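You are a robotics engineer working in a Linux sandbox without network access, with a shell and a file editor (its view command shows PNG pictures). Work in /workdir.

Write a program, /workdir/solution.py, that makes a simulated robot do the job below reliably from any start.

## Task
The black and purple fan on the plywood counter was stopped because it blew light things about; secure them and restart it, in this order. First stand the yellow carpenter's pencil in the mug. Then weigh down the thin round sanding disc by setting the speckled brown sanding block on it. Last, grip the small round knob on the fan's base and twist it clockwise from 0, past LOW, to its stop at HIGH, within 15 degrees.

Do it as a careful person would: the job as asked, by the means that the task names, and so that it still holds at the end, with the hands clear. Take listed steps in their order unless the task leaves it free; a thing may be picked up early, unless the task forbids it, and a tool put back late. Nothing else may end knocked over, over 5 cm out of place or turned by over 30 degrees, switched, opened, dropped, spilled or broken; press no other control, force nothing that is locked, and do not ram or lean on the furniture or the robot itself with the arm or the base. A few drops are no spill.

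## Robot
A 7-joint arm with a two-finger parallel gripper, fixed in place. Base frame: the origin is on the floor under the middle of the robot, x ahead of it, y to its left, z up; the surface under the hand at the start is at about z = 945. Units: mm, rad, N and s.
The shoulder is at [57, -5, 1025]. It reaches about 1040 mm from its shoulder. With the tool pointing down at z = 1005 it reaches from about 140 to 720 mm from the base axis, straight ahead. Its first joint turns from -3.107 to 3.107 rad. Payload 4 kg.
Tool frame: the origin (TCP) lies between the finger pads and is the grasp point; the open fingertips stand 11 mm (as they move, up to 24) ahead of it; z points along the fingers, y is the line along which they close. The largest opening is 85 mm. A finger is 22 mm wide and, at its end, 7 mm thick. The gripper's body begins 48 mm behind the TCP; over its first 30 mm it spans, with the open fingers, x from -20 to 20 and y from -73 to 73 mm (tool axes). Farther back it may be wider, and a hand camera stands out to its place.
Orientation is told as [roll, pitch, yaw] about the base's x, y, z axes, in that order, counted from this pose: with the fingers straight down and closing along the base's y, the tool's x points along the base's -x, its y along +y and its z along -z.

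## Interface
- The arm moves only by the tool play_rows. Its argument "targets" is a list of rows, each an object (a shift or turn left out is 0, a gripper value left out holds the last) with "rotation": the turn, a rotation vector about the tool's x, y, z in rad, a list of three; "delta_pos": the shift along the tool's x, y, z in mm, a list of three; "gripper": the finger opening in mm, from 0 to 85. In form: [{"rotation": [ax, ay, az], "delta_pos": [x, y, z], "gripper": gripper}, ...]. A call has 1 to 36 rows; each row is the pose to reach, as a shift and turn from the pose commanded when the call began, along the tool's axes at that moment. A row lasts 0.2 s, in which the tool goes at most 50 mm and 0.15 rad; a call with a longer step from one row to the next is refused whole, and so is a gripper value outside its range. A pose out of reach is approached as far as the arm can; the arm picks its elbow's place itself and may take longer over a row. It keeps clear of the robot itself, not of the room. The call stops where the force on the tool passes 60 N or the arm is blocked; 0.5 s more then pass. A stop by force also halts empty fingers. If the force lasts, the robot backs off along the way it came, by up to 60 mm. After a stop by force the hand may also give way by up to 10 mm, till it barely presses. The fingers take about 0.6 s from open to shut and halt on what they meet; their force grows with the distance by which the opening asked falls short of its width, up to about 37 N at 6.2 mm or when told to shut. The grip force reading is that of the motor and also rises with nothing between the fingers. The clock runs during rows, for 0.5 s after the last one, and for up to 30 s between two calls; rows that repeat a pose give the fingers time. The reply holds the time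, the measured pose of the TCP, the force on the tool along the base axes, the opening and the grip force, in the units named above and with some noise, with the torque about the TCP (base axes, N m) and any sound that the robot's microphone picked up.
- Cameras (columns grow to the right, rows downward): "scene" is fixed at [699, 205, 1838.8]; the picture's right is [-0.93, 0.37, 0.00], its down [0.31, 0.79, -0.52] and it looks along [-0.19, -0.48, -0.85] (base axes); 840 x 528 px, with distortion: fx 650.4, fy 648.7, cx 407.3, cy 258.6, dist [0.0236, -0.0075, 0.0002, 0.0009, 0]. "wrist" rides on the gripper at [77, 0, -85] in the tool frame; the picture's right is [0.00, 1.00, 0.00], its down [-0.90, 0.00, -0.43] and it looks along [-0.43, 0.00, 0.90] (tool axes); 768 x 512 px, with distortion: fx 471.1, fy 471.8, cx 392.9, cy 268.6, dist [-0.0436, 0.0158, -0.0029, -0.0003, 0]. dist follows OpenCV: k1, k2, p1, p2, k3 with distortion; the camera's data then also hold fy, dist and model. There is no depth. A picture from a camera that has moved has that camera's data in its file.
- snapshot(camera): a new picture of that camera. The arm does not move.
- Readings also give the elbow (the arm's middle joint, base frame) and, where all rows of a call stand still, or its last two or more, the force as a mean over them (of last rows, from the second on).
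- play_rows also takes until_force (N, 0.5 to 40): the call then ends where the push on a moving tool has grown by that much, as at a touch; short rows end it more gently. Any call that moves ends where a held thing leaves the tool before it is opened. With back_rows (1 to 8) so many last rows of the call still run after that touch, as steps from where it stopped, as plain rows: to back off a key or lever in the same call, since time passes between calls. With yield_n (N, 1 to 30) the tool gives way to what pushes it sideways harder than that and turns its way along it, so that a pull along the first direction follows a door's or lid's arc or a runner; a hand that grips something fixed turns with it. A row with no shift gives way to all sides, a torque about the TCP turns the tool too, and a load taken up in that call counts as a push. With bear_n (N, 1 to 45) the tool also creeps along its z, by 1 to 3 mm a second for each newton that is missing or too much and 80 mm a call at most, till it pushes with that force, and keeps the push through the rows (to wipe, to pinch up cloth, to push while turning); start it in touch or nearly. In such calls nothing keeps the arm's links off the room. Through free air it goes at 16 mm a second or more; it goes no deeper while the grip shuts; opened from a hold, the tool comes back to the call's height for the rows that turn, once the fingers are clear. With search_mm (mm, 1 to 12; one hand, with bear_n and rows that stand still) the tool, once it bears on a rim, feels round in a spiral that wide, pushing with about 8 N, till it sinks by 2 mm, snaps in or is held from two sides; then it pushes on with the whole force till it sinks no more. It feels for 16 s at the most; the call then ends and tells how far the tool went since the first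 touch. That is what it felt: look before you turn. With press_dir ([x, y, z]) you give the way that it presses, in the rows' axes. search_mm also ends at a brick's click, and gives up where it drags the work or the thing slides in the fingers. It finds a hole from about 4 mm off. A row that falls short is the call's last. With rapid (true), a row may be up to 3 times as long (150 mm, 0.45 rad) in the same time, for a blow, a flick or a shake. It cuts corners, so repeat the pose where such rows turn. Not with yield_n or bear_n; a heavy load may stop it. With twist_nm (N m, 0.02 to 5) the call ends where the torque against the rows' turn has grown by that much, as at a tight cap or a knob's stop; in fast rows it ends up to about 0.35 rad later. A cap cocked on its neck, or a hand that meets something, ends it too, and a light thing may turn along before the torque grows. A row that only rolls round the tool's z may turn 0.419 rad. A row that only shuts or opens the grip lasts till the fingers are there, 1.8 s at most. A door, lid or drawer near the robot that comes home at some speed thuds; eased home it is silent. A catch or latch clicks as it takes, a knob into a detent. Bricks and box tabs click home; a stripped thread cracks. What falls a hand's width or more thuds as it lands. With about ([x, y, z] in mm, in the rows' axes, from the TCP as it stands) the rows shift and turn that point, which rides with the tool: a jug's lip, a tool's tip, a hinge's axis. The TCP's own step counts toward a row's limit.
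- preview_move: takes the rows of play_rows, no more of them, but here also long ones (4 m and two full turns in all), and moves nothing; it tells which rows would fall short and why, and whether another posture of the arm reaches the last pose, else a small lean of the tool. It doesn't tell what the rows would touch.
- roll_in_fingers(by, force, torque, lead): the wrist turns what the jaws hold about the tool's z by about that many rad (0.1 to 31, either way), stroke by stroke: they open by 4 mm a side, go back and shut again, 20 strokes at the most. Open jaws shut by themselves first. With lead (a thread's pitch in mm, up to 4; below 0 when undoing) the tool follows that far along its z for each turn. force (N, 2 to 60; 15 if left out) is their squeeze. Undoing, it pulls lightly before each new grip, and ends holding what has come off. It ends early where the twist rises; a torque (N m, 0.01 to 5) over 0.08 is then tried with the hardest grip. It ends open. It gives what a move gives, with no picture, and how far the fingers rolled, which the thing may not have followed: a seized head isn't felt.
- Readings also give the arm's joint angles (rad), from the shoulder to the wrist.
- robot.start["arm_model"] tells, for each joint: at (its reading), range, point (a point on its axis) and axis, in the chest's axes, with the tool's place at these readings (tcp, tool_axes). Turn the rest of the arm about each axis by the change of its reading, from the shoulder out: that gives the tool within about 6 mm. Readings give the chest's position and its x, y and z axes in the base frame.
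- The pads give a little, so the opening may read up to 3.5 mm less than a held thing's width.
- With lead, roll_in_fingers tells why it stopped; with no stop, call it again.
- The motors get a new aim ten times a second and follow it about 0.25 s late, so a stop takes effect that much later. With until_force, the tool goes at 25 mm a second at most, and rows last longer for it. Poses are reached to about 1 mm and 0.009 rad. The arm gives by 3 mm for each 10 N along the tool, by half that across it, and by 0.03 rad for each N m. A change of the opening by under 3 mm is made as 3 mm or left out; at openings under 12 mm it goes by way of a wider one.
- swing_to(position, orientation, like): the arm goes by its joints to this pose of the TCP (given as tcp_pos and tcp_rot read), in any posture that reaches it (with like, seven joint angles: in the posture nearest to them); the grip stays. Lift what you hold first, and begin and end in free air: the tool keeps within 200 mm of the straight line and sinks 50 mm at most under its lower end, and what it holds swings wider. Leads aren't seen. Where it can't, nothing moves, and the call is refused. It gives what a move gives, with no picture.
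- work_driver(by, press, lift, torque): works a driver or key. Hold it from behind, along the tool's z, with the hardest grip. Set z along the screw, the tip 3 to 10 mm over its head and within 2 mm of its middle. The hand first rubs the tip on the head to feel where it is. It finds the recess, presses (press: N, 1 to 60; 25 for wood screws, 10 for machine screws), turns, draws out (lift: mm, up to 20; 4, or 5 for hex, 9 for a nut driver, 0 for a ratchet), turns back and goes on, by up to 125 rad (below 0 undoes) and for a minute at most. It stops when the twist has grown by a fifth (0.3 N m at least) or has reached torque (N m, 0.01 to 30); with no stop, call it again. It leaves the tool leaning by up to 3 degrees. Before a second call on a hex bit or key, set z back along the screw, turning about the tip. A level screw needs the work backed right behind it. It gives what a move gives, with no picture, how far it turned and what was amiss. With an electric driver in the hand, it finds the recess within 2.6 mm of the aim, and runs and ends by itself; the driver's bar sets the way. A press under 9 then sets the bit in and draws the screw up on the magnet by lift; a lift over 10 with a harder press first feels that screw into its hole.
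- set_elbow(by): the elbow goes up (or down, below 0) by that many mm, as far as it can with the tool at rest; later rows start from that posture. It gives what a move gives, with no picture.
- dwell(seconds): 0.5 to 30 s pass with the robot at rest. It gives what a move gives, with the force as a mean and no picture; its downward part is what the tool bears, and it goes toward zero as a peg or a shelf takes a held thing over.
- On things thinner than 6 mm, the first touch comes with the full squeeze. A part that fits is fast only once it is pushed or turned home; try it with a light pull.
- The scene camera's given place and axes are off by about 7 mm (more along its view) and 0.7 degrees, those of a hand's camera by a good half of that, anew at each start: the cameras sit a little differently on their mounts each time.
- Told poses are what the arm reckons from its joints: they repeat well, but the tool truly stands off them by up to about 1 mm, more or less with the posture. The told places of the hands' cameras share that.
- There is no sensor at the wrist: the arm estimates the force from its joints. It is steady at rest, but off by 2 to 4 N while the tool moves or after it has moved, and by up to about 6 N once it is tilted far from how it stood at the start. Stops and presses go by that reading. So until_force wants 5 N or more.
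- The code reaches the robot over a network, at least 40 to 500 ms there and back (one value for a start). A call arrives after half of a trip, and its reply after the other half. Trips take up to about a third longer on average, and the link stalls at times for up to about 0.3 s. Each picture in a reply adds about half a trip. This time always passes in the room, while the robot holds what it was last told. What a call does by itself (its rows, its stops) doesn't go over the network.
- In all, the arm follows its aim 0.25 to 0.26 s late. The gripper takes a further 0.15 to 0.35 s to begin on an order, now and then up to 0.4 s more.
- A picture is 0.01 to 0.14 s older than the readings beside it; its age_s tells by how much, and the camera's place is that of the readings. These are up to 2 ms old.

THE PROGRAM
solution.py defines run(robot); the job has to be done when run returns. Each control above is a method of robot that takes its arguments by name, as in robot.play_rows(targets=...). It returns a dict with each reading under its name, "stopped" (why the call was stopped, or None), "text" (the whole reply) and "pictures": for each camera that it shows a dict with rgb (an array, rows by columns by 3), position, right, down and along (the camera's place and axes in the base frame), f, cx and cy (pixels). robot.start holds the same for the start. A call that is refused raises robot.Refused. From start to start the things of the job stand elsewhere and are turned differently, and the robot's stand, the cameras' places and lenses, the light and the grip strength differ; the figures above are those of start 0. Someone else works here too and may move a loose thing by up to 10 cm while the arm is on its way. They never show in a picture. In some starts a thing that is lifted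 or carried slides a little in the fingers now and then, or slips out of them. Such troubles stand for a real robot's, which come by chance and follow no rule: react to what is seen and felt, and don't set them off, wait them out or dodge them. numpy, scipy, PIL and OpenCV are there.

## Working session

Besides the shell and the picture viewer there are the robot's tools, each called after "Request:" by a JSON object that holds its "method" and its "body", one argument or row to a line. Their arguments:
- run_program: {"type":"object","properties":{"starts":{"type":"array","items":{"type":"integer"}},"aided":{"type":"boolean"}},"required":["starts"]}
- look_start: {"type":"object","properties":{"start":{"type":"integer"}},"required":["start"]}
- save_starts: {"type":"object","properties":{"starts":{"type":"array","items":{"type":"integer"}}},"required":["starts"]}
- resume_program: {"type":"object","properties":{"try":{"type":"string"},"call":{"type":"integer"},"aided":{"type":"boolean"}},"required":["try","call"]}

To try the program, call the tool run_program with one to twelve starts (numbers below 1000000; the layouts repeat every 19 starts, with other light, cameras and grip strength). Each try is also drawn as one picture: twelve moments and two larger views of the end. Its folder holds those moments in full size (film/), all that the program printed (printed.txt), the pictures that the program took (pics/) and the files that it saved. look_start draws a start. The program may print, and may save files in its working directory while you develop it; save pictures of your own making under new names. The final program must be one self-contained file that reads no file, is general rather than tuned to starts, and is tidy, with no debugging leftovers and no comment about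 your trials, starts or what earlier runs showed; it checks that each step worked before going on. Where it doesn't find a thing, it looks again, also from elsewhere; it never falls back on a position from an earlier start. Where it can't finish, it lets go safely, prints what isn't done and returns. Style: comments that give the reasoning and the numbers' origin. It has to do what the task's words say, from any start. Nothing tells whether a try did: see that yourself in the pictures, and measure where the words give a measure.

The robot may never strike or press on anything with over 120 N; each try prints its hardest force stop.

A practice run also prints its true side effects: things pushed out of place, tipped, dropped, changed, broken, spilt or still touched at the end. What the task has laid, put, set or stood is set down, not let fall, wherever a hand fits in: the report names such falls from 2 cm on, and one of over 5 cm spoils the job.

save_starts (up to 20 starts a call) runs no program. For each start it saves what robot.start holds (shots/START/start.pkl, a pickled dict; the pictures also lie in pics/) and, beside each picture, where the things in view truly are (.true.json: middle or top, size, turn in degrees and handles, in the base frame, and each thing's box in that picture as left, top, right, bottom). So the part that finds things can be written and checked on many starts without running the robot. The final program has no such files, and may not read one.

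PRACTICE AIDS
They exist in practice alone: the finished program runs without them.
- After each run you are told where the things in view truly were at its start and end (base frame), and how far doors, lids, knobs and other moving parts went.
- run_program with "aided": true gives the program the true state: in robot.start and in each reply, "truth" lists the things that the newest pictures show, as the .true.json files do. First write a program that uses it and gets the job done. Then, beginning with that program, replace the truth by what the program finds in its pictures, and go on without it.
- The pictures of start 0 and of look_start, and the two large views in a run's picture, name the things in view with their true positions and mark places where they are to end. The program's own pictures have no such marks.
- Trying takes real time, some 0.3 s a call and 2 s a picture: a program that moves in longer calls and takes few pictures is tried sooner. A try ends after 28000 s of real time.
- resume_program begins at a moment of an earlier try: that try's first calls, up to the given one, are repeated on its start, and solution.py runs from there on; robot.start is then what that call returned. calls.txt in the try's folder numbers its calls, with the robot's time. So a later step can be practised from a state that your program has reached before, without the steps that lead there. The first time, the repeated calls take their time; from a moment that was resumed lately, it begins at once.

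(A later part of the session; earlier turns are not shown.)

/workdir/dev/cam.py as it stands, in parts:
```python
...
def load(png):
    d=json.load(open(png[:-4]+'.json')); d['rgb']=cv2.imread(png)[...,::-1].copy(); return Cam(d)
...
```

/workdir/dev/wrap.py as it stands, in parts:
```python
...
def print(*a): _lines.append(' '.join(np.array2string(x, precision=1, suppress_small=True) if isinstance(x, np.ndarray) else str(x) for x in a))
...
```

```bash
cd /workdir && cat src/c_arm.py
```

```text
# ---------------------------------------------------------------- clearance

def fingertip(opening):
    """How far the fingertips stand ahead of the TCP.

    They swing on 57 mm links: 24 mm when nearly shut, 11 mm when fully open.
    """
    return 24.0 - 0.93 * (57.0 - np.sqrt(57.0 ** 2 - (opening / 2 - 5.0) ** 2))


def hand_balls(opening):
    """Balls (x, y, z, radius in the tool frame) that fill the hand's measured outline."""
    tip, pad = fingertip(opening), opening / 2
    side = [(x, pad + 3.5, tip - 4, 4) for x in (-7, 0, 7)]
    side += [(x, pad + 7, tip - back, 7) for x in (-5, 5) for back in (18, 30)]
    side += [(x, pad + 21, tip - 46, 10) for x in (-5, 5)]            # finger joint
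    side += [(0, 55 + pad / 6, z, 13) for z in (tip - 70, tip - 92)]  # knuckle
    side += [(0, 22, z, 22) for z in (-70, -92)]                      # palm
    side += [(-42, 6, z, 17) for z in (-94, -108)]                    # box opposite the camera
    side += [(79, 10, -100, 18), (58, 28, -153, 20)]                  # camera, sensor bar
    side = np.array(side, float)
    stem = [(0, 0, -z, 39) for z in (130, 165, 200)] + [(0, 0, -z, 52) for z in (240, 275, 310)]
    return np.vstack([side, side * [1, -1, 1, 1], stem])


def outside(excess):
    """Distance from a solid, given by how much a point exceeds each of its half sizes."""
    return np.linalg.norm(np.maximum(excess, 0), axis=1) + np.minimum(excess.max(axis=1), 0)


def box_gap(points, middle, half):
    return outside(np.abs(points - middle) - half)


def drum_gap(points, middle, axis, radius, half):
    along = (points - middle) @ axis
    across = np.linalg.norm(points - middle - along[:, None] * axis, axis=1)
    return outside(np.c_[across - radius, np.abs(along) - half])


def gap_to(name, spot, points):
    """Distance of each point from the named thing."""
    own = (points - spot.at) @ turn(spot.yaw * UP)
    if name == "block":
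        return box_gap(own, BLOCK * UP / 2, BLOCK / 2)
    if name == "mug":
        return np.minimum(drum_gap(own, MUG_HEIGHT / 2 * UP, UP, MUG_RADIUS, MUG_HEIGHT / 2),
                          box_gap(own, [MUG_HANDLE - 20, 0, 55], [20, 8, 33]))
    if name == "pencil":                        # the part over the mug's rim; it leans along x
        return box_gap(own, [42, 0, 125], [22, 14, 30])
    own[:, 1] = np.abs(own[:, 1])               # the fan is symmetrical
    return np.min([drum_gap(own, FAN_PIVOT + 8 * fan_axis(spot.tilt), fan_axis(spot.tilt), FAN_RADIUS, 48),
                   box_gap(own, [60, 0, 17], [102, 100, 18]),         # base
                   box_gap(own, [22, 107, 62], [42, 15, 30]),         # yoke, which spreads upward
                   box_gap(own, [40, 130, 120], [38, 20, 32]),
                   box_gap(own, [55, 150, 215], [32, 18, 68])], axis=0)


def fan_axis(tilt):
    """From the front of the fan's head to its back, in the fan's axes."""
    return np.array([np.cos(tilt), 0.0, -np.sin(tilt)])


# ---------------------------------------------------------------- the arm

class Arm:
    """Moves the hand, and works out which postures reach a pose."""

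    LEVEL = np.diag([-1.0, 1.0, -1.0])          # the tool's axes at roll = pitch = yaw = 0

    def __init__(self, robot):
        self.robot = robot
        self.reading = robot.start
        self.aim = self.pose                    # rows count from the commanded pose
        model, chest = robot.start["arm_model"], np.array(robot.start["chest position"])
        self.zero = np.array(model["at"])
        self.points = np.array(model["point"]) + chest
        self.axes = np.array(model["axis"])
        self.tool = Pose(model["tcp"] + chest, np.array(model["tool_axes"]).T)
        self.shoulder = np.append(self.points[0, :2], self.points[1, 2])
        self.upper, self.fore, self.hand = np.linalg.norm(
            np.diff([*self.points[1::2], self.tool.p], axis=0), axis=1)
        self.limit = np.array(model["range"])[:, 1]
        self.home = (self.shoulder + self.aim.p) / 2

    @property
    def pose(self):
        R = Rotation.from_euler("xyz", self.reading["tcp_rot"]).as_matrix() @ self.LEVEL
        return Pose(np.array(self.reading["tcp_pos"], float), R)

    @property
    def joints(self):
        return np.array(self.reading["joint angles"], float)

    @property
    def opening(self):
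        return self.reading["grip_width"]

    def skeleton(self, postures):
        """For each posture: the TCP, the tool's axes and a point on each joint."""
        postures = np.atleast_2d(postures)
        R, shift, points = np.tile(np.eye(3), (len(postures), 1, 1)), 0.0, []
        for axis, point, angles in zip(self.axes, self.points, (postures - self.zero).T):
            points.append(R @ point + shift)
            R = R @ turn(angles[:, None] * axis)
            shift = points[-1] - R @ point
        return R @ self.tool.p + shift, R @ self.tool.R, np.stack(points, 1)

    def postures(self, pose):
        """The two elbow-up postures at this pose (wrist bent either way), or None."""
        wrist = pose.p - self.hand * pose.R[:, 2] - self.shoulder
        cosine = (wrist @ wrist - self.upper ** 2 - self.fore ** 2) / (2 * self.upper * self.fore)
        if not np.cos(self.limit[3] - 0.08) < cosine < np.cos(0.3):
            return None
        elbow, swivel = np.arccos(cosine), bearing(wrist)
        lift = (np.arctan2(np.hypot(*wrist[:2]), wrist[2])
                - np.arctan2(self.fore * np.sin(elbow), self.upper + self.fore * cosine))
        # With all joints at zero the tool points up, turned by half a turn.
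        M = (turn(swivel * UP) @ turn([0, lift + elbow, 0])).T @ pose.R @ np.diag([-1.0, -1.0, 1.0])
        first, last = -np.arctan2(M[1, 2], M[0, 2]), -np.arctan2(M[2, 1], -M[2, 0])
        bend = np.arccos(np.clip(M[2, 2], -1, 1))
        return np.array([[swivel, lift, 0, elbow, first, bend, last],
                         [swivel, lift, 0, elbow, wrap(first + np.pi), -bend, wrap(last + np.pi)]])

    def track(self, poses):
        """Postures in which to run through these poses, with their strain; or None."""
        both = [self.postures(pose) for pose in poses]
        if any(pair is None for pair in both):
            return None
        best = None
        for joints in np.unwrap(both, axis=0).transpose(1, 0, 2):
            # A post stands behind the robot on its left; the elbow may not lean far that way.
            swivel, lift = joints[0, :2]
            if (np.abs(joints) > self.limit - 0.1).any() or (lift < 0 and self.upper * np.sin(lift) * np.sin(swivel) > 80):
                continue
            # Strain: twisted wrist joints, a straight wrist, a stretched elbow.
            strain = ((np.abs(joints[:, [4, 6]]).max(axis=0) / 2.5) ** 4).sum()
            strain += max(0, 1 - np.abs(joints[:, 5]).min() / 0.35)
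            strain += max(0, 1.5 - joints[:, 3].min() / 0.4)
            if best is None or strain < best[1]:
                best = joints, strain
        return best

    def _take(self, reading, aim):
        self.reading = reading
        reached = not reading["stopped"] and np.linalg.norm(self.pose.p - aim.p) < 8
        self.aim = aim if reached else self.pose
        return reached

    def follow(self, poses, opening=None, **guards):
        """Run through the poses, a row each; tells whether the last one was reached."""
        for first in range(0, len(poses), 36):
            part, rows = poses[first:first + 36], []
            for pose in part:
                rows.append({"rotation": turn_between(self.aim.R, pose.R).tolist(),
                             "delta_pos": ((pose.p - self.aim.p) @ self.aim.R).tolist()})
                if opening is not None:
                    rows[-1]["gripper"] = float(opening)
            if not self._take(self.robot.play_rows(targets=rows, **guards), part[-1]):
                return False
        return True

    def move(self, pose, step=25.0, **options):
        """Go straight to the pose, by at most step mm and 0.1 rad a row."""
        (p, R), twist = self.aim, turn_between(self.aim.R, pose.R)
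        rows = int(max(np.linalg.norm(pose.p - p) / step, np.linalg.norm(twist) / 0.1)) + 1
        return self.follow([Pose(p + t * (pose.p - p), R @ turn(t * twist))
                            for t in np.arange(1, rows + 1) / rows], **options)

    def ease(self, by):
        """Rise out of a touch. In free air the reading is the commanded pose again."""
        self.move(raised(self.aim, by), step=5)
        self.aim = self.pose

    def grip(self, opening):
        """Set the fingers and wait for them; gives the opening that they reach."""
        self.follow([self.aim] * 4, opening)
        return self.opening

    def swing(self, joints, pose=None):
        """Go to this posture by the joints; tells whether it got there."""
        pose = pose or Pose(*(part[0] for part in self.skeleton(joints)[:2]))
        angles = Rotation.from_matrix(pose.R @ self.LEVEL).as_euler("xyz")
        try:
            reading = self.robot.swing_to(position=pose.p.tolist(), orientation=angles.tolist(),
                                          like=joints.tolist())
        except self.robot.Refused:
            return False
        return self._take(reading, pose)
```

```bash
cd /workdir && cat src/d_plan.py
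```

```text
# ---------------------------------------------------------------- planning

# One way to do a step: the poses that the hand runs through (it swings to the
# first), the finger opening on the way, how much it is disliked, and its settings.
Way = namedtuple("Way", "poses opening cost how", defaults=(None,))


class Planner:
    """Chooses among ways to do a step, and takes the hand there without touching anything."""

    def __init__(self, arm, spots):
        self.arm = arm
        self.spots = spots                      # where each thing was last seen
        self.load = np.zeros((0, 4))            # balls that fill what the hand holds
        self.pencil_lean = None                 # heading of the pencil, once it is in the mug

    def radial(self, point):
        return bearing(point - self.arm.shoulder)

    def obstacles(self):
        """What stands up from the counter; a lying pencil and the disc pass under the hand."""
        things = {name: self.spots[name] for name in ("fan", "mug", "block") if name in self.spots}
        if self.pencil_lean is not None and "mug" in things:
            things["pencil"] = Spot(things["mug"].at, self.pencil_lean)
        return things

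    def free_room(self):
        """Sides of the area known to be clear: 250 mm round the robot and the job's things."""
        middles = [self.arm.shoulder, self.arm.home, *(spot.at for spot in self.spots.values())]
        ring = 250 * heading(deg(np.arange(0, 360, 30)))
        return ConvexHull(np.vstack([middle + ring for middle in middles])[:, :2]).equations

    def gaps(self, postures, opening):
        """Least clearance of the hand, its load and the forearm from each obstacle."""
        p, R, points = self.arm.skeleton(postures)
        balls = np.vstack([hand_balls(opening), self.load])
        hand = p[:, None] + balls[:, :3] @ R.transpose(0, 2, 1)
        forearm = np.linspace(points[:, 3], points[:, 5], 6, axis=1)
        middles = np.concatenate([hand, forearm], axis=1).reshape(-1, 3)
        radii = np.tile(np.append(balls[:, 3], np.full(6, 52.0)), len(p))
        gaps = {name: gap_to(name, spot, middles) for name, spot in self.obstacles().items()}
        gaps["counter"] = middles[:, 2] - COUNTER
        sides = self.free_room()
        gaps["room"] = -(middles[:, :2] @ sides[:, :2].T + sides[:, 2]).max(axis=1)
        return {name: (gap - radii).min() for name, gap in gaps.items()}

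    def rank(self, ways, ignore=(), least=4.0):
        """The ways that the arm can take, best first, as (cost, way, first posture)."""
        middle = np.mean([self.arm.home, *(spot.at for spot in self.spots.values())], axis=0)
        ranked = []
        for way in ways:
            track = self.arm.track(way.poses)
            if track is None:
                continue
            joints, strain = track
            gap = min(gap for name, gap in self.gaps(joints, way.opening).items()
                      if name not in (*ignore, "counter"))
            if gap >= least:
                stray = np.linalg.norm((backed(way.poses[-1], self.arm.hand).p - middle)[:2])
                cost = (way.cost + strain + 5 * max(0, 1 - gap / 30) ** 2 + max(0, stray - 300) / 150
                        + 0.08 * np.abs(joints[0] - self.arm.joints).max())
                ranked.append((cost, way, joints[0]))
        return sorted(ranked, key=lambda entry: entry[0])

    def is_free(self, start, end, wanted):
        """Whether the straight swing between two postures keeps the wanted clearances."""
        postures = np.linspace(start, end, int(np.abs(end - start).max() / 0.05) + 2)
        path = self.arm.skeleton(postures)[0]
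        along = path[-1] - path[0]
        share = np.clip((path - path[0]) @ along / (along @ along + 1), 0, 1)
        aside = np.linalg.norm(path - path[0] - share[:, None] * along, axis=1)
        # Stay inside the bounds of swing_to, so that it has no cause for a detour of its own.
        if aside.max() > 170 or path[:, 2].min() < path[[0, -1], 2].min() - 35:
            return False
        return all(gap >= wanted[name] for name, gap in self.gaps(postures, self.arm.opening).items())

    def route(self, goal):
        """The shortest chain of free swings to a posture, over raised postures in between."""
        start, rng = self.arm.joints, np.random.default_rng(0)
        ends = [self.gaps(joints, self.arm.opening) for joints in (start, goal)]
        wanted = {name: min(45, ends[0][name] - 3, ends[1][name] - 3) for name in ends[0]}
        vias = start + rng.uniform(-0.1, 1.1, (120, 7)) * (goal - start) + rng.normal(0, 0.15, (120, 7))
        vias[:, 1:4] = rng.uniform([-0.1, 0, 0.8], [0.6, 0, 2.3], (120, 3))
        vias = vias[(np.abs(vias) < self.arm.limit - 0.1).all(axis=1) & (self.arm.skeleton(vias)[0][:, 2] < 1380)]
        nodes = [start, goal, *(via for via in vias if self.is_free(via, via, wanted))]
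        length = np.abs(np.array(nodes)[:, None] - nodes).max(axis=2) + 0.3
        queue, reached = [(0.0, 0.0, [0])], set()
        while queue:
            _, so_far, chain = heapq.heappop(queue)
            last = chain[-1]
            if last in reached or (last and not self.is_free(nodes[chain[-2]], nodes[last], wanted)):
                continue
            if last == 1:
                return [nodes[index] for index in chain[1:]]
            reached.add(last)
            for index in set(range(len(nodes))) - reached:
                further = so_far + length[last, index]
                heapq.heappush(queue, (further + length[index, 1] * (index != 1), further, chain + [index]))
        return None

    def take(self, ways, **limits):
        """Go to the beginning of the best way that can be reached, and give that way."""
        for _, way, joints in self.rank(ways, **limits)[:8]:
            route = self.route(joints)
            if route and all(self.arm.swing(via) for via in route[:-1]) and self.arm.swing(joints, way.poses[0]):
                return way
        return None
```

```bash
cd /workdir && cat src/e_job.py; cat dev/truth_eyes.py; cat dev/wrap.py
```

```text
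# ---------------------------------------------------------------- the job

class Job:
    TRIES = 5
    TOUCH = 6.0     # N; the force estimate is up to 4 N off while the arm moves
    BUMP = 10.0     # N; ends an approach that meets something

    def __init__(self, robot):
        self.robot, self.arm = robot, Arm(robot)
        self.eyes = Eyes(robot)
        self.spots = {}
        self.plan = Planner(self.arm, self.spots)

    def see(self, name, camera="wrist"):
        found = self.eyes.look(camera)
        if len(self.plan.load) == 6: found.pop('block', None)
        self.spots.update(found)
        return found.get(name)

    def views(self, point, distance):
        """Ways to hold the wrist camera so that it shows the point above the fingers."""
        aside = (0.4, -0.4) if len(self.plan.load) else (0,)
        for swivel, tilt, side in itertools.product((0, 0.6, -0.6, 1.2, -1.2, 1.8, -1.8), (0, 0.25, -0.25, 0.5, 0.75), aside):
            azimuth = self.plan.radial(point) + swivel
            sight = tool_axes(azimuth, tilt)[:, 2]
            R = tool_axes(azimuth, tilt + CAMERA_PITCH - 0.1)
            pose = Pose(point - distance * (sight + side * R[:, 1]) - R @ CAMERA_PLACE, R)
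            yield Way([pose], self.arm.opening, abs(tilt) + 0.3 * abs(swivel))

    def inspect(self, name):
        """Look at a thing from above; if it isn't there, find it anew."""
        for distance in (330, 420, 480):
            if name in self.spots and self.plan.take(self.views(self.spots[name].at, distance), least=30):
                if self.see(name):
                    return self.spots[name]
            self.see(name, "scene")
        raise Unfinished(f"the {name} was not found")

    # ------------------------------------------------------------ pencil

    def pencil_grasp(self, spot, end, lean, opening):
        azimuth = spot.yaw + end
        R = tool_axes(azimuth, lean)
        corner = spot.at - (PENCIL[0] / 2 - 22) * heading(azimuth) + UP
        grasp = Pose(corner - R @ [-11, 0, fingertip(PENCIL[1])], R)
        near = raised(grasp, 12)
        return Way([raised(backed(near, 45), 35), near, grasp], opening,
                   abs(lean - deg(42)) * 3 + (36 - opening) / 20, (end, lean, opening))

    def pick_pencil(self):
        arm = self.arm
        spot = self.inspect("pencil")
        way = self.plan.take([self.pencil_grasp(spot, *how) for how in itertools.product(
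            (0, np.pi), deg([15, 25, 33, 42, 50]), (36, 27))], least=2)
        if way is None:
            raise Unfinished("there is no room to grasp the pencil")
        print('pencil way', way.how)
        arm.grip(way.opening)
        seen = self.see("pencil")
        if seen is None or np.linalg.norm(seen.at - spot.at) > 15:
            print('MOVED pencil at pregrasp'); return False
        way = self.pencil_grasp(seen, *way.how)
        arm.move(way.poses[0])
        arm.move(way.poses[1], step=5, until_force=self.BUMP)
        again = self.see("pencil")
        if again is None or np.linalg.norm(seen.at - again.at) > 5:
            print('MOVED pencil at near'); arm.move(way.poses[0]); return False
        arm.move(raised(way.poses[2], -6), step=1.5, until_force=self.TOUCH)
        floor = arm.pose.p[2]
        print('touch', floor - way.poses[2].p[2], arm.reading['contact_force'])
        arm.ease(8)
        grasp = raised(way.poses[2], floor - way.poses[2].p[2] + 2)
        arm.move(grasp, step=3)
        print('at', arm.pose.p - grasp.p, 'grip', arm.grip(0))
        arm.move(raised(grasp, 15), step=5)
        arm.move(raised(grasp, 70), step=15)
        print('lifted', arm.opening)
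        if arm.opening < 8:
            arm.grip(60); return False
        lean = way.how[1]
        self.along = np.array([np.cos(lean), 0, np.sin(lean)])
        self.pinch = np.array([-11, 0, 24]) + 2.5 * np.array([np.sin(lean), 0, -np.cos(lean)])
        self.plan.load = np.array([[*(self.pinch + s * self.along), 8] for s in range(-40, 130, 15)])
        self.see("pencil")
        return True

    def pencil_drop(self, mug, azimuth, slant):
        R = tool_axes(azimuth, np.arctan2(self.along[2], self.along[0]) + slant - np.pi / 2)
        end = R @ (self.pinch + 128 * self.along)
        over = Pose(mug.at + (MUG_HEIGHT + 25) * UP - end, R)
        down = Pose(mug.at + MUG_FLOOR * UP + MUG_HEIGHT / 2 * np.tan(slant) * heading(azimuth) - end, R)
        return Way([raised(over, 15), over, raised(down, -20)], 40, abs(slant - deg(10)) * 3, (azimuth, slant))

    def lost(self, least):
        if self.arm.opening > least:
            return False
        print('LOST')
        self.plan.load = self.plan.load[:0]
        self.see("pencil", "scene")
        self.arm.grip(85)
        return True

    def insert_pencil(self):
        arm = self.arm
        mug = self.inspect("mug")
        if self.lost(8): return False
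        way = self.plan.take([self.pencil_drop(mug, *how) for how in itertools.product(
            deg(np.arange(0, 360, 15)), deg([10, 18]))], ignore=["mug"])
        if self.lost(8): return False
        print('drop way', way.how)
        self.see("mug", "scene")
        mug = self.see("mug") or self.spots["mug"]
        way = self.pencil_drop(mug, *way.how)
        arm.move(way.poses[1])
        over, down = way.poses[1:]
        arm.move(Pose((over.p + down.p) / 2, over.R), step=5, until_force=self.TOUCH)
        self.see("mug")
        arm.move(raised(down, -8), step=2.5, until_force=self.TOUCH)
        print('touch', arm.pose.p - down.p, arm.reading['contact_force'])
        self.see("mug"); self.see("mug", "scene")
        arm.grip(40)
        self.plan.load = self.plan.load[:0]
        self.plan.pencil_lean = way.how[0] + np.pi
        arm.move(backed(arm.aim, 100), step=15)
        arm.grip(85)
        self.inspect("mug")
        return True

    # ------------------------------------------------------------ block

    def block_pose(self, at, azimuth, lean, shift):
        height = 5 + fingertip(BLOCK[1]) * np.cos(lean) + 11 * np.sin(lean)
        return Pose(at + height * UP + (shift - 5 * np.sin(lean)) * heading(azimuth), tool_axes(azimuth, lean))

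    def block_grasp(self, spot, end, lean, shift):
        grasp = self.block_pose(spot.at, spot.yaw + end, lean, shift)
        return Way([raised(backed(grasp, 70), 40), raised(backed(grasp, 35), 20), raised(grasp, 60), grasp], 85,
                   abs(lean - deg(45)) + abs(shift) / 40, (end, lean, shift))

    def block_drop(self, disc, azimuth, lean, shift, offset):
        at = disc.at + DISC_THICKNESS * UP + offset
        down = self.block_pose(at, azimuth, lean, shift)
        return Way([raised(down, 70), raised(down, 35), raised(backed(down, 50), 40), down],
                   85, np.linalg.norm(offset) / 15, (azimuth, lean, shift, offset))

    def block_drops(self, lean, shift):
        disc = self.spots["disc"]
        away = heading(bearing(disc.at - self.spots["mug"].at))
        return [self.block_drop(disc, self.plan.radial(disc.at) + swivel, lean, shift, offset)
                for swivel in deg(np.arange(-105, 106, 15)) for offset in (0 * away, 14 * away)]

    def pick_block(self):
        arm = self.arm
        self.inspect("disc")
        spot = self.inspect("block")
        ways = []
        for lean, shift in itertools.product(deg([0, 15, 30, 38, 45, 53]), (0, 28, -28)):
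            grasps = self.plan.rank([self.block_grasp(spot, end, lean, shift) for end in (0, np.pi)], ignore=["block"])
            drops = grasps and self.plan.rank(self.block_drops(lean, shift), ignore=["block"])
            if drops:
                ways += [way._replace(cost=way.cost + drops[0][0]) for _, way, _ in grasps]
        way = self.plan.take(ways, ignore=["block"])
        if way is None:
            raise Unfinished("there is no room to grasp the block")
        print('block way', way.how)
        seen = self.see("block")
        if seen is None or np.linalg.norm(seen.at - spot.at) > 15:
            print('MOVED block at pregrasp'); return False
        way = self.block_grasp(seen, *way.how)
        arm.move(way.poses[0])
        arm.move(way.poses[-1], step=5, until_force=self.BUMP)
        again = self.see("block")
        if again is None or np.linalg.norm(seen.at - again.at) > 5:
            print('MOVED block at near'); arm.move(way.poses[0]); return False
        print('grip', arm.grip(0))
        arm.move(raised(way.poses[-1], 60), step=10)
        print('lifted', arm.opening)
        if self.lost(40): return False
        corners = np.array([(x, y, 0) for x in (-38, 0, 38) for y in (-14, 14)]) + [0, 0, 15]
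        self.plan.load = np.c_[(place(corners, seen) - way.poses[-1].p) @ way.poses[-1].R, np.full(6, 22)]
        del self.spots["block"]
        self.held = way.how[1:]
        return True

    def set_block(self):
        arm = self.arm
        self.inspect("disc")
        if self.lost(40): return False
        way = self.plan.take(self.block_drops(*self.held))
        if self.lost(40): return False
        print('drop way', way.how[:3])
        self.see("disc", "scene")
        way = self.block_drop(self.spots["disc"], *way.how)
        down = way.poses[-1]
        arm.move(way.poses[0])
        arm.move(raised(down, 25))
        arm.move(raised(down, -8), step=2, until_force=self.TOUCH)
        print('touch', arm.pose.p - down.p, arm.reading['contact_force'])
        self.see("disc")
        arm.grip(85)
        self.plan.load = self.plan.load[:0]
        arm.move(way.poses[2], step=15)
        self.see("block")
        self.inspect("disc")
        return True

    # ------------------------------------------------------------ knob

    def knob_pose(self, fan, swivel, lean):
        R = tool_axes(fan.yaw + swivel, lean)
        return Pose(fan.at + KNOB_WAIST * UP - 12 * R[:, 2], R)

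    def knob_stroke(self, fan, first, last, lean):
        arc = [self.knob_pose(fan, swivel, lean) for swivel in np.linspace(first, last, 5)]
        front = self.knob_pose(fan, (first + last) / 2, lean)
        return Way([raised(backed(front, 130), 70), raised(backed(arc[0], 65), 10), *arc, backed(arc[-1], 65)], 50,
                   (deg(44) - (first - last)) * 2 + abs(first + last) + abs(lean - deg(75)) * 3, (first, last, lean))

    def turn_knob(self):
        arm = self.arm
        fan = self.spots["fan"]
        ways = [self.knob_stroke(fan, first, first - span, lean) for span in deg([42, 32, 22])
                for first in deg([21, 16, 8, 0]) for lean in deg([68, 75, 82])]
        way = self.plan.take(ways, least=3)
        first, last, lean = way.how
        print('knob way', np.degrees(way.how))
        fan = self.see("fan") or fan
        arm.move(way.poses[1])
        fan = self.see("fan") or fan
        arm.grip(50)
        left = KNOB_TRAVEL + deg(3)
        arm.move(self.knob_pose(fan, first, lean), step=5, until_force=self.BUMP)
        while left > 0.01:
            span = min(left, first - last)
            self.see("fan")
            print('grip', arm.grip(0), arm.reading['contact_force'])
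            arc = [self.knob_pose(fan, s, lean) for s in np.linspace(first, first - span, int(span / 0.04) + 2)]
            arm.follow(arc[1:], twist_nm=0.5)
            print('arc', arm.reading['contact_force'], arm.reading['moment'], arm.reading['joint angles'], arm.pose.p - arc[-1].p)
            left -= span
            arm.grip(50)
            if left > 0.01:
                arm.follow(arc[::-1])
                print('back', arm.reading['joint angles'], arm.pose.p - arc[0].p)
        self.see("fan")
        arm.move(raised(backed(arm.aim, 65), 10), step=10)
        self.see("fan")
        arm.move(way.poses[0])


def run(robot):
    job = Job(robot)
    job.see("fan", "scene")
    job.inspect("mug")
    for _ in range(4):
        if job.pick_pencil() and job.insert_pencil(): break
    for _ in range(4):
        if job.pick_block() and job.set_block(): break
    job.turn_knob()
CAMERA_PLACE = np.array([77.0, 0.0, -84.0])
CAMERA_PITCH = np.arctan2(0.43, 0.90)
class Eyes:
    def __init__(self, robot):
        self.robot = robot
        sc = {5: -55, 10: -55, 18: -55, 7: 90}
    def look(self, camera):
        r = self.robot.snapshot(camera=camera); out = {}
        for o in r['truth']:
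            n = o['name'].split()[-1]; c = np.array([*o['centre'][:2], COUNTER]); y = deg(o.get('yaw', 0))
            if n == 'pencil':
                out[n] = Spot(c - 10 * heading(y), y); print('     ', o['name'], o['centre'], o['yaw'], o['tilt'])
            if n in ('block', 'disc'): out[n] = Spot(c, y)
            if n == 'mug': out[n] = Spot(c - 19 * heading(y), y)
            if n == 'dial':
                room = {(143, -867): -48, (192, -916): -43, (156, -880): -48, (562, 714): 88}
                k = min(room, key=lambda k: np.hypot(k[0] - c[0], k[1] - c[1]))
                out['fan'] = Spot(c, deg(-28 + (room[k] if np.hypot(k[0] - c[0], k[1] - c[1]) < 20 else 0)), deg(27))
                if o['now'] > 0.5: print('      knob', o['now'], o['centre'])
        return out


# ---- development logging
import pickle as _pk, traceback as _tb, builtins as _bi
_inner = run
_lines = []
def print(*a): _lines.append(' '.join(np.array2string(x, precision=1, suppress_small=True) if isinstance(x, np.ndarray) else str(x) for x in a))
class _Log:
    def __init__(s, robot): s._r = robot; s.start = robot.start; s.Refused = robot.Refused; s.log = [('start', {}, robot.start)]
    def __getattr__(s, name):
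        def call(**kw):
            try: r = getattr(s._r, name)(**kw)
            except s._r.Refused as e:
                print('   REFUSED', name, str(e)[:200]); raise
            s.log.append((name, kw, r))
            extra = [l for l in r['text'].split('\n') if not l.startswith(('time', 'tcp', 'contact', 'moment', 'grip', 'joint', 'elbow', 'chest', 'mean', 'pictures'))]
            if name != 'snapshot' and (r['stopped'] or extra): print('   #', len(s.log) - 1, name, r.get('time'), r['stopped'], extra)
            if name == 'swing_to': print('   #', len(s.log) - 1, 'swing', r['time'], r['joint angles'])
            return r
        return call
def run(robot):
    w = _Log(robot)
    try: _inner(w)
    except Exception: print(_tb.format_exc()); _bi.print('CRASH', _tb.format_exc()[-300:])
    for name, kw, r in w.log:
        for p in r.get('pictures', {}).values():
            p['png'] = cv2.imencode('.png', p['rgb'])[1]; p['rgb'] = None
    _pk.dump(w.log, open('log.pkl', 'wb')); open('out.txt', 'w').write('\n'.join(_lines) + '\n')
```

```bash
cd /workdir && cat dev/fake.py dev/plan_all.py dev/cam.py dev/logs.py dev/feat0.py dev/mont.py
```

```text
import sys,pickle,json,time,importlib.util; import numpy as np
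from scipy.spatial.transform import Rotation
def module(path):
    sp=importlib.util.spec_from_file_location('S',path); S=importlib.util.module_from_spec(sp); sp.loader.exec_module(S); return S
class Fake:
    class Refused(Exception): pass
    def __init__(s,S,i,shift=None):
        s.S=S; s.start=pickle.load(open(f'/workdir/shots/{i}/start.pkl','rb')); s.arm=S.Arm(s); s.q=s.arm.joints; s.P=s.arm.pose; s.w=85
        s.T=json.load(open(f'/workdir/shots/{i}/pics/000_scene.true.json'))['things']; s.path=[]; s.swings=0; s.rad=0
    def out(s):
        return dict(tcp_pos=s.P.p.tolist(),tcp_rot=Rotation.from_matrix(s.P.R@s.arm.LEVEL).as_euler('xyz').tolist(),stopped=None,grip_width=s.w,contact_force=[0,0,0],moment=[0,0,0],text='',time=0,truth=s.T,**{'joint angles':s.q.round(2).tolist()})
    def snapshot(s,camera): return s.out()
    def swing_to(s,position,orientation,like):
        for q in np.linspace(s.q,like,20): s.path.append(q)
        s.swings+=1; s.rad+=np.abs(s.q-like).max()
        s.q=np.array(like); s.P=s.S.Pose(np.array(position),Rotation.from_euler('xyz',orientation).as_matrix()@s.arm.LEVEL); return s.out()
    def play_rows(s,targets,**kw):
        P0=s.P
        for r in targets:
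            s.P=s.S.Pose(P0.p+P0.R@r['delta_pos'],P0.R@s.S.turn(r['rotation'])); s.w=r.get('gripper',s.w) or (15 if s.w<40 else 62)
            qq=s.arm.postures(s.P)
            if qq is not None: s.q=min(qq,key=lambda q:np.abs(q-s.q).sum()); s.path.append(s.q)
        return s.out()
    def ladder(s):
        "least gap of hand/arm to a rough model of the ladder"
        S=s.S; k=np.array([o for o in s.T if 'dial' in o['name']][0]['centre'],float); k[2]=945
        room={(143,-867):-48,(192,-916):-43,(156,-880):-48,(562,714):88}.get((k[0],k[1]),0)
        Rm=S.turn(np.radians(room)*S.UP); g=1e9; B=S.hand_balls(85); top=0
        for q in s.path:
            p,R,pts=(x[0] for x in s.arm.skeleton(q)); X=np.vstack([B[:,:3]@R.T+p,np.linspace(pts[3],pts[5],5)]); r=np.r_[B[:,3],[52]*5]
            X=(X-k)@Rm; d=np.maximum(880+0.25*X[:,2]-X[:,1],0); d=np.hypot(d,np.maximum(-300-X[:,0],0)); g=min(g,(d-r).min())
            top=max(top,(X[:,2]+945+r)[X[:,1]-r<10].max(initial=0))
        return round(g),round(top)
import sys; sys.path.insert(0,'/workdir/dev')
from fake import *
import traceback
S=module('/workdir/dev/S.py')
for i in map(int,sys.argv[1:] or range(19)):
    L=[]; S.print=lambda *a: L.append(a[0][:-4]+' '+str(np.round(np.array(a[1],float)*(1 if 'knob' in a[0] else [57.3]*2+[1]*(len(a[1])-2))).astype(int).tolist()).replace(' ','')) if isinstance(a[0],str) and a[0].endswith('way') else None
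    f=Fake(S,i); t=time.time()
    try: S.run(f)
    except Exception as e: L.append('FAIL '+traceback.format_exc().split('\n')[-5].strip()[-60:]+repr(e))
    print(i,L,'swings',f.swings,round(f.rad,1),'ladder',f.ladder(),round(time.time()-t,1),'s')
import numpy as np, cv2, json
class Cam:
    def __init__(s,d):
        s.rgb=d['rgb']; s.pos=np.array(d['position'],float)
        s.R=np.array([d['right'],d['down'],d['along']],float)
        s.K=np.array([[d['f'],0,d['cx']],[0,d.get('fy',d['f']),d['cy']],[0,0,1.]]); s.dist=np.array(d.get('dist',np.zeros(5)),float)
    def proj(s,P):
        P=np.asarray(P,float); c=(P-s.pos)@s.R.T
        x=c[...,0]/c[...,2]; y=c[...,1]/c[...,2]; r2=x*x+y*y; k1,k2,p1,p2,k3=s.dist
        g=1+r2*(k1+r2*(k2+r2*k3))
        u=x*g+2*p1*x*y+p2*(r2+2*x*x); v=y*g+p1*(r2+2*y*y)+2*p2*x*y
        return np.stack([s.K[0,0]*u+s.K[0,2],s.K[1,1]*v+s.K[1,2]],-1)
    def ray(s,uv):
        n=cv2.undistortPoints(np.asarray(uv,float).reshape(-1,1,2),s.K,s.dist).reshape(-1,2)
        d=np.c_[n,np.ones(len(n))]@s.R
        return (d/np.linalg.norm(d,axis=1,keepdims=True)).reshape(np.shape(uv)[:-1]+(3,))
    def on(s,uv,z):
        d=s.ray(uv); return s.pos+d*((z-s.pos[2])/d[...,2])[...,None]
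def load(png):
    d=json.load(open(png[:-4]+'.json')); d['rgb']=cv2.imread(png)[...,::-1].copy(); return Cam(d)
def tri(obs):
    A=np.zeros((3,3));b=np.zeros(3)
    for c,uv in obs:
        d=c.ray(np.array(uv,float)); M=np.eye(3)-np.outer(d,d); A+=M;b+=M@c.pos
    X=np.linalg.solve(A,b); return X,[np.round(np.linalg.norm(c.proj(X)-uv),1) for c,uv in obs]
import sys,glob,pickle; sys.path.insert(0,'/workdir/dev')
import numpy as np,cv2
from mont import mont
def pics(run):
    out=[]
    for n,(name,kw,r) in enumerate(pickle.load(open(f'{run}/log.pkl','rb'))):
        for c,p in r.get('pictures',{}).items():
            p=dict(p); p['rgb']=cv2.imdecode(p['png'],1); out.append((n,c,p,r))
    return out
if __name__=='__main__':
    run=sorted(glob.glob('/workdir/runs/*'+sys.argv[1]))[-1]; P=pics(run)
    if len(sys.argv)>3: P=[p for p in P if p[0] in map(int,sys.argv[3].split(','))]
    else: P=[p for p in P if p[1]=='wrist'][1:]
    s=float(sys.argv[2]); mont([p[2]['rgb'][...,::-1] for p in P],'/workdir/dev/m1.png',min(len(P),int(1900/(768*s))),s,[p[0] for p in P])
import sys,glob,pickle,json; sys.path.insert(0,'/workdir/dev')
from cam import *
from mont import mont
def feats(rgb):
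    L=np.log(cv2.GaussianBlur(rgb.astype(np.float32),(0,0),1.0)+6)
    return np.dstack([L[...,1],L[...,0]-L[...,1],L[...,2]-L[...,1]])
def hd(a): return np.array([np.cos(a),np.sin(a),0.])
if __name__=='__main__':
  S={}
  for i in range(57):
    c=load(f'shots/{i}/pics/000_scene.png'); T={o['name'].split()[-1]:o for o in json.load(open(f'shots/{i}/pics/000_scene.true.json'))['things']}
    F=feats(c.rgb)
    def box(n,f=.25):
        b=T[n]['box']; w,h=b[2]-b[0],b[3]-b[1]; return F[int(b[1]+h*(.5-f)):int(b[3]-h*(.5-f))+1,int(b[0]+w*(.5-f)):int(b[2]-w*(.5-f))+1].reshape(-1,3)
    cen=np.mean([T[n]['centre'] for n in ('pencil','mug','block','disc')],0); cen[2]=945
    g=np.mgrid[-150:151:10,-150:151:10].reshape(2,-1).T; uv=c.proj(cen+np.c_[g,np.zeros(len(g))]).astype(int); uv=uv[(uv[:,1]<528)]
    W=F[uv[:,1],uv[:,0]]; w=np.median(W,0)
    p=box('pencil',.15); p=p[np.argsort(p[:,2]+p[:,1])[:max(3,len(p)//5)]]
    b=T['mug']['box']; m=F[int(b[1]+.65*(b[3]-b[1])):int(b[1]+.85*(b[3]-b[1])),(b[0]+b[2])//2-4:(b[0]+b[2])//2+4].reshape(-1,3)
    for n,v in dict(wood=w,woodsd=1.48*np.median(abs(W-w),0),disc=np.median(box('disc'),0)-w,block=np.median(box('block',.2),0)-w,pencil=np.median(p,0)-w,mug=np.median(m,0)-w).items(): S.setdefault(n,[]).append(v)
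  for n,v in S.items(): print(n,np.min(v,0).round(2),np.median(v,0).round(2),np.max(v,0).round(2))
  ims=[]
  L=pickle.load(open('runs/008_start0/log.pkl','rb'))
  for rgb in [L[0]['pic']['rgb'],load('shots/26/pics/000_scene.png').rgb[:512,:768],load('shots/48/pics/000_scene.png').rgb[:512,:768]]:
    F=feats(rgb); ims+=[rgb[...,::-1]]+[cv2.cvtColor(np.clip(x,0,255).astype(np.uint8),cv2.COLOR_GRAY2BGR) for x in (60+200*F[...,1],190+150*F[...,2])]
  mont(ims,'dev/m1.png',3,.75)
import sys,cv2,numpy as np
def mont(files,out,cols=2,scale=1.0,labels=None):
    ims=[cv2.imread(f) if isinstance(f,str) else f for f in files]
    ims=[cv2.resize(i,None,fx=scale,fy=scale,interpolation=cv2.INTER_AREA if scale<1 else cv2.INTER_CUBIC) for i in ims]
    h=max(i.shape[0] for i in ims); w=max(i.shape[1] for i in ims)
    rows=(len(ims)+cols-1)//cols
    M=np.zeros((rows*h,cols*w,3),np.uint8)
    for k,i in enumerate(ims):
        r,c=divmod(k,cols); M[r*h:r*h+i.shape[0],c*w:c*w+i.shape[1]]=i
        cv2.putText(M,str(labels[k] if labels else k),(c*w+5,r*h+18),0,0.6,(0,255,0),2)
    cv2.imwrite(out,M)
```

View /workdir/start0/pics/000_scene.png

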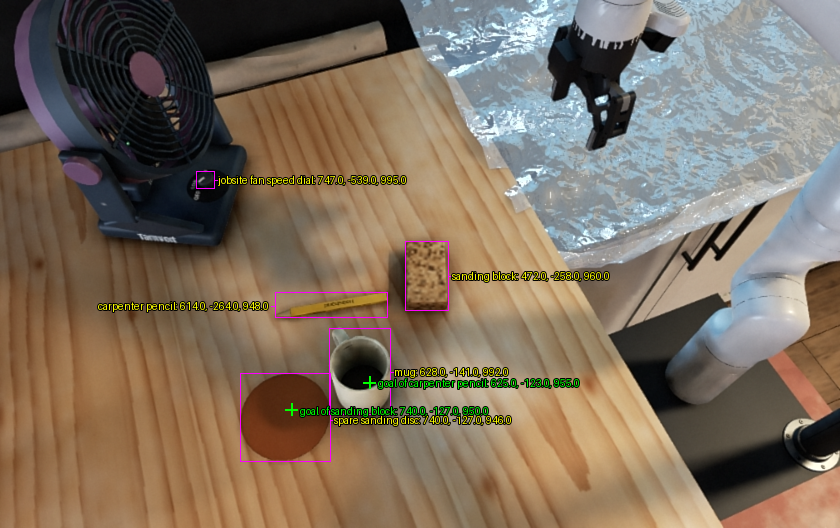

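View /workdir/start0/pics/000_wrist.png

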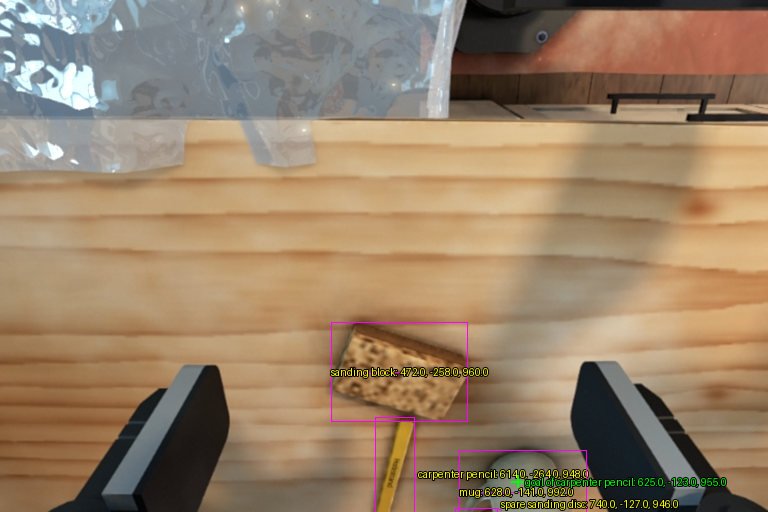

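```bash
cd /workdir && cat shots/0/pics/000_scene.true.json | head -c 3000; echo; cat shots/0/pics/000_scene.json; echo; python3 - <<'E'
import json,numpy as np
for i in range(19):
    T={o['name'].split()[-1]:o for o in json.load(open(f'shots/{i}/pics/000_scene.true.json'))['things']}
    print(i,{n:(o['centre'][:2],o.get('yaw')) for n,o in T.items() if n in('pencil','mug','block','disc','dial')})
E
```

```text
{"time_s": 0.0, "things": [{"name": "carpenter pencil", "centre": [614.0, -264.0, 948.0], "size": [150.0, 15.0, 7.0], "yaw": -11.0, "tilt": 0, "foot_top_z": [945.0, 952.0], "box": [275, 292, 387, 317]}, {"name": "mug", "centre": [628.0, -141.0, 992.0], "size": [116.0, 78.0, 95.0], "yaw": -81.0, "tilt": 0, "foot_top_z": [945.0, 1040.0], "handles": [[636.0, -194.0, 1000.0]], "box": [329, 328, 390, 414]}, {"name": "sanding block", "centre": [472.0, -258.0, 960.0], "size": [110.0, 62.0, 30.0], "yaw": 69.0, "tilt": 0, "foot_top_z": [945.0, 975.0], "box": [405, 241, 448, 310]}, {"name": "spare sanding disc", "centre": [740.0, -127.0, 946.0], "size": [125.0, 125.0, 2.0], "yaw": -180.0, "tilt": 0, "foot_top_z": [945.0, 947.0], "box": [240, 373, 330, 461]}, {"name": "jobsite fan speed dial", "centre": [747.0, -539.0, 995.0], "handles": [[747.0, -539.0, 999.0]], "moves": "turns", "axis": [0.0, 0.0, -1.0], "pivot": [747.0, -539.0, 980.0], "now": 0.0, "shut_open": [0.0, 120.0], "box": [196, 171, 214, 188]}]}
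{"position": [699.0, 205.0, 1838.8], "right": [-0.9296, 0.3685, 0.0], "down": [0.3147, 0.794, -0.5201], "along": [-0.1916, -0.4835, -0.8541], "f": 650.4, "cx": 407.3, "cy": 258.6, "fy": 648.7, "dist": [0.0236, -0.0075, 0.0002, 0.0009, 0], "model": "radial", "age_s": 0.092}
0 {'pencil': ([614.0, -264.0], -11.0), 'mug': ([628.0, -141.0], -81.0), 'block': ([472.0, -258.0], 69.0), 'disc': ([740.0, -127.0], -180.0), 'dial': ([747.0, -539.0], None)}
1 {'pencil': ([441.0, -262.0], -86.0), 'mug': ([520.0, 58.0], -60.0), 'block': ([515.0, -274.0], -94.0), 'disc': ([550.0, -139.0], 177.0), 'dial': ([601.0, -512.0], None)}
2 {'pencil': ([387.0, -260.0], 110.0), 'mug': ([396.0, 113.0], -151.0), 'block': ([640.0, -267.0], 103.0), 'disc': ([662.0, -33.0], 98.0), 'dial': ([654.0, -512.0], None)}
3 {'pencil': ([409.0, -255.0], -97.0), 'mug': ([442.0, 73.0], -42.0), 'block': ([481.0, -245.0], -86.0), 'disc': ([734.0, -210.0], 120.0), 'dial': ([560.0, -512.0], None)}
4 {'pencil': ([479.0, -356.0], 66.0), 'mug': ([508.0, -142.0], 1.0), 'block': ([645.0, -170.0], 172.0), 'disc': ([861.0, -92.0], 101.0), 'dial': ([699.0, -512.0], None)}
5 {'pencil': ([177.0, -393.0], 54.0), 'mug': ([376.0, -374.0], -67.0), 'block': ([271.0, -572.0], -63.0), 'disc': ([472.0, -706.0], 65.0), 'dial': ([143.0, -867.0], None)}
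6 {'pencil': ([397.0, -191.0], 19.0), 'mug': ([402.0, 64.0], 101.0), 'block': ([579.0, -270.0], 79.0), 'disc': ([706.0, -244.0], 110.0), 'dial': ([600.0, -512.0], None)}
7 {'pencil': ([370.0, 467.0], -90.0), 'mug': ([303.0, 477.0], -94.0), 'block': ([171.0, 586.0], 89.0), 'disc': ([35.0, 781.0], 42.0), 'dial': ([562.0, 714.0], None)}
8 {'pencil': ([326.0, -318.0], -68.0), 'mug': ([392.0, -107.0], -71.0), 'block': ([456.0, -326.0], 46.0), 'disc': ([601.0, -208.0], -174.0), 'dial': ([555.0, -562.0], None)}
9 {'pencil': ([380.0, -184.0], -85.0), 'mug': ([499.0, -253.0], 98.0), 'block': ([640.0, -307.0], -153.0), 'disc': ([719.0, -139.0], 150.0), 'dial': ([694.0, -562.0], None)}
10 {'pencil': ([210.0, -398.0], -124.0), 'mug': ([322.0, -301.0], -46.0), 'block': ([356.0, -697.0], -31.0), 'disc': ([588.0, -721.0], 104.0), 'dial': ([192.0, -916.0], None)}
11 {'pencil': ([392.0, -247.0], 69.0), 'mug': ([432.0, 107.0], -6.0), 'block': ([506.0, -174.0], 26.0), 'disc': ([582.0, -26.0], 173.0), 'dial': ([620.0, -512.0], None)}
12 {'pencil': ([441.0, -344.0], 95.0), 'mug': ([461.0, -83.0], 23.0), 'block': ([627.0, -259.0], 88.0), 'disc': ([653.0, -123.0], -107.0), 'dial': ([601.0, -512.0], None)}
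13 {'pencil': ([372.0, -313.0], -119.0), 'mug': ([496.0, 40.0], -65.0), 'block': ([599.0, -186.0], -64.0), 'disc': ([753.0, -167.0], 38.0), 'dial': ([552.0, -512.0], None)}
14 {'pencil': ([427.0, -306.0], -62.0), 'mug': ([767.0, 79.0], 109.0), 'block': ([677.0, -150.0], -8.0), 'disc': ([864.0, -76.0], 167.0), 'dial': ([838.0, -512.0], None)}
15 {'pencil': ([352.0, -306.0], 59.0), 'mug': ([534.0, -119.0], -78.0), 'block': ([519.0, -255.0], -79.0), 'disc': ([626.0, 31.0], 177.0), 'dial': ([594.0, -512.0], None)}
16 {'pencil': ([457.0, -290.0], 68.0), 'mug': ([507.0, 31.0], 71.0), 'block': ([562.0, -320.0], 88.0), 'disc': ([697.0, -177.0], -38.0), 'dial': ([654.0, -562.0], None)}
17 {'pencil': ([454.0, -302.0], 110.0), 'mug': ([506.0, -41.0], -71.0), 'block': ([645.0, -289.0], -179.0), 'disc': ([722.0, -78.0], -151.0), 'dial': ([681.0, -512.0], None)}
18 {'pencil': ([35.0, -489.0], -52.0), 'mug': ([500.0, -452.0], 49.0), 'block': ([224.0, -446.0], 47.0), 'disc': ([424.0, -600.0], 149.0), 'dial': ([156.0, -880.0], None)}
```

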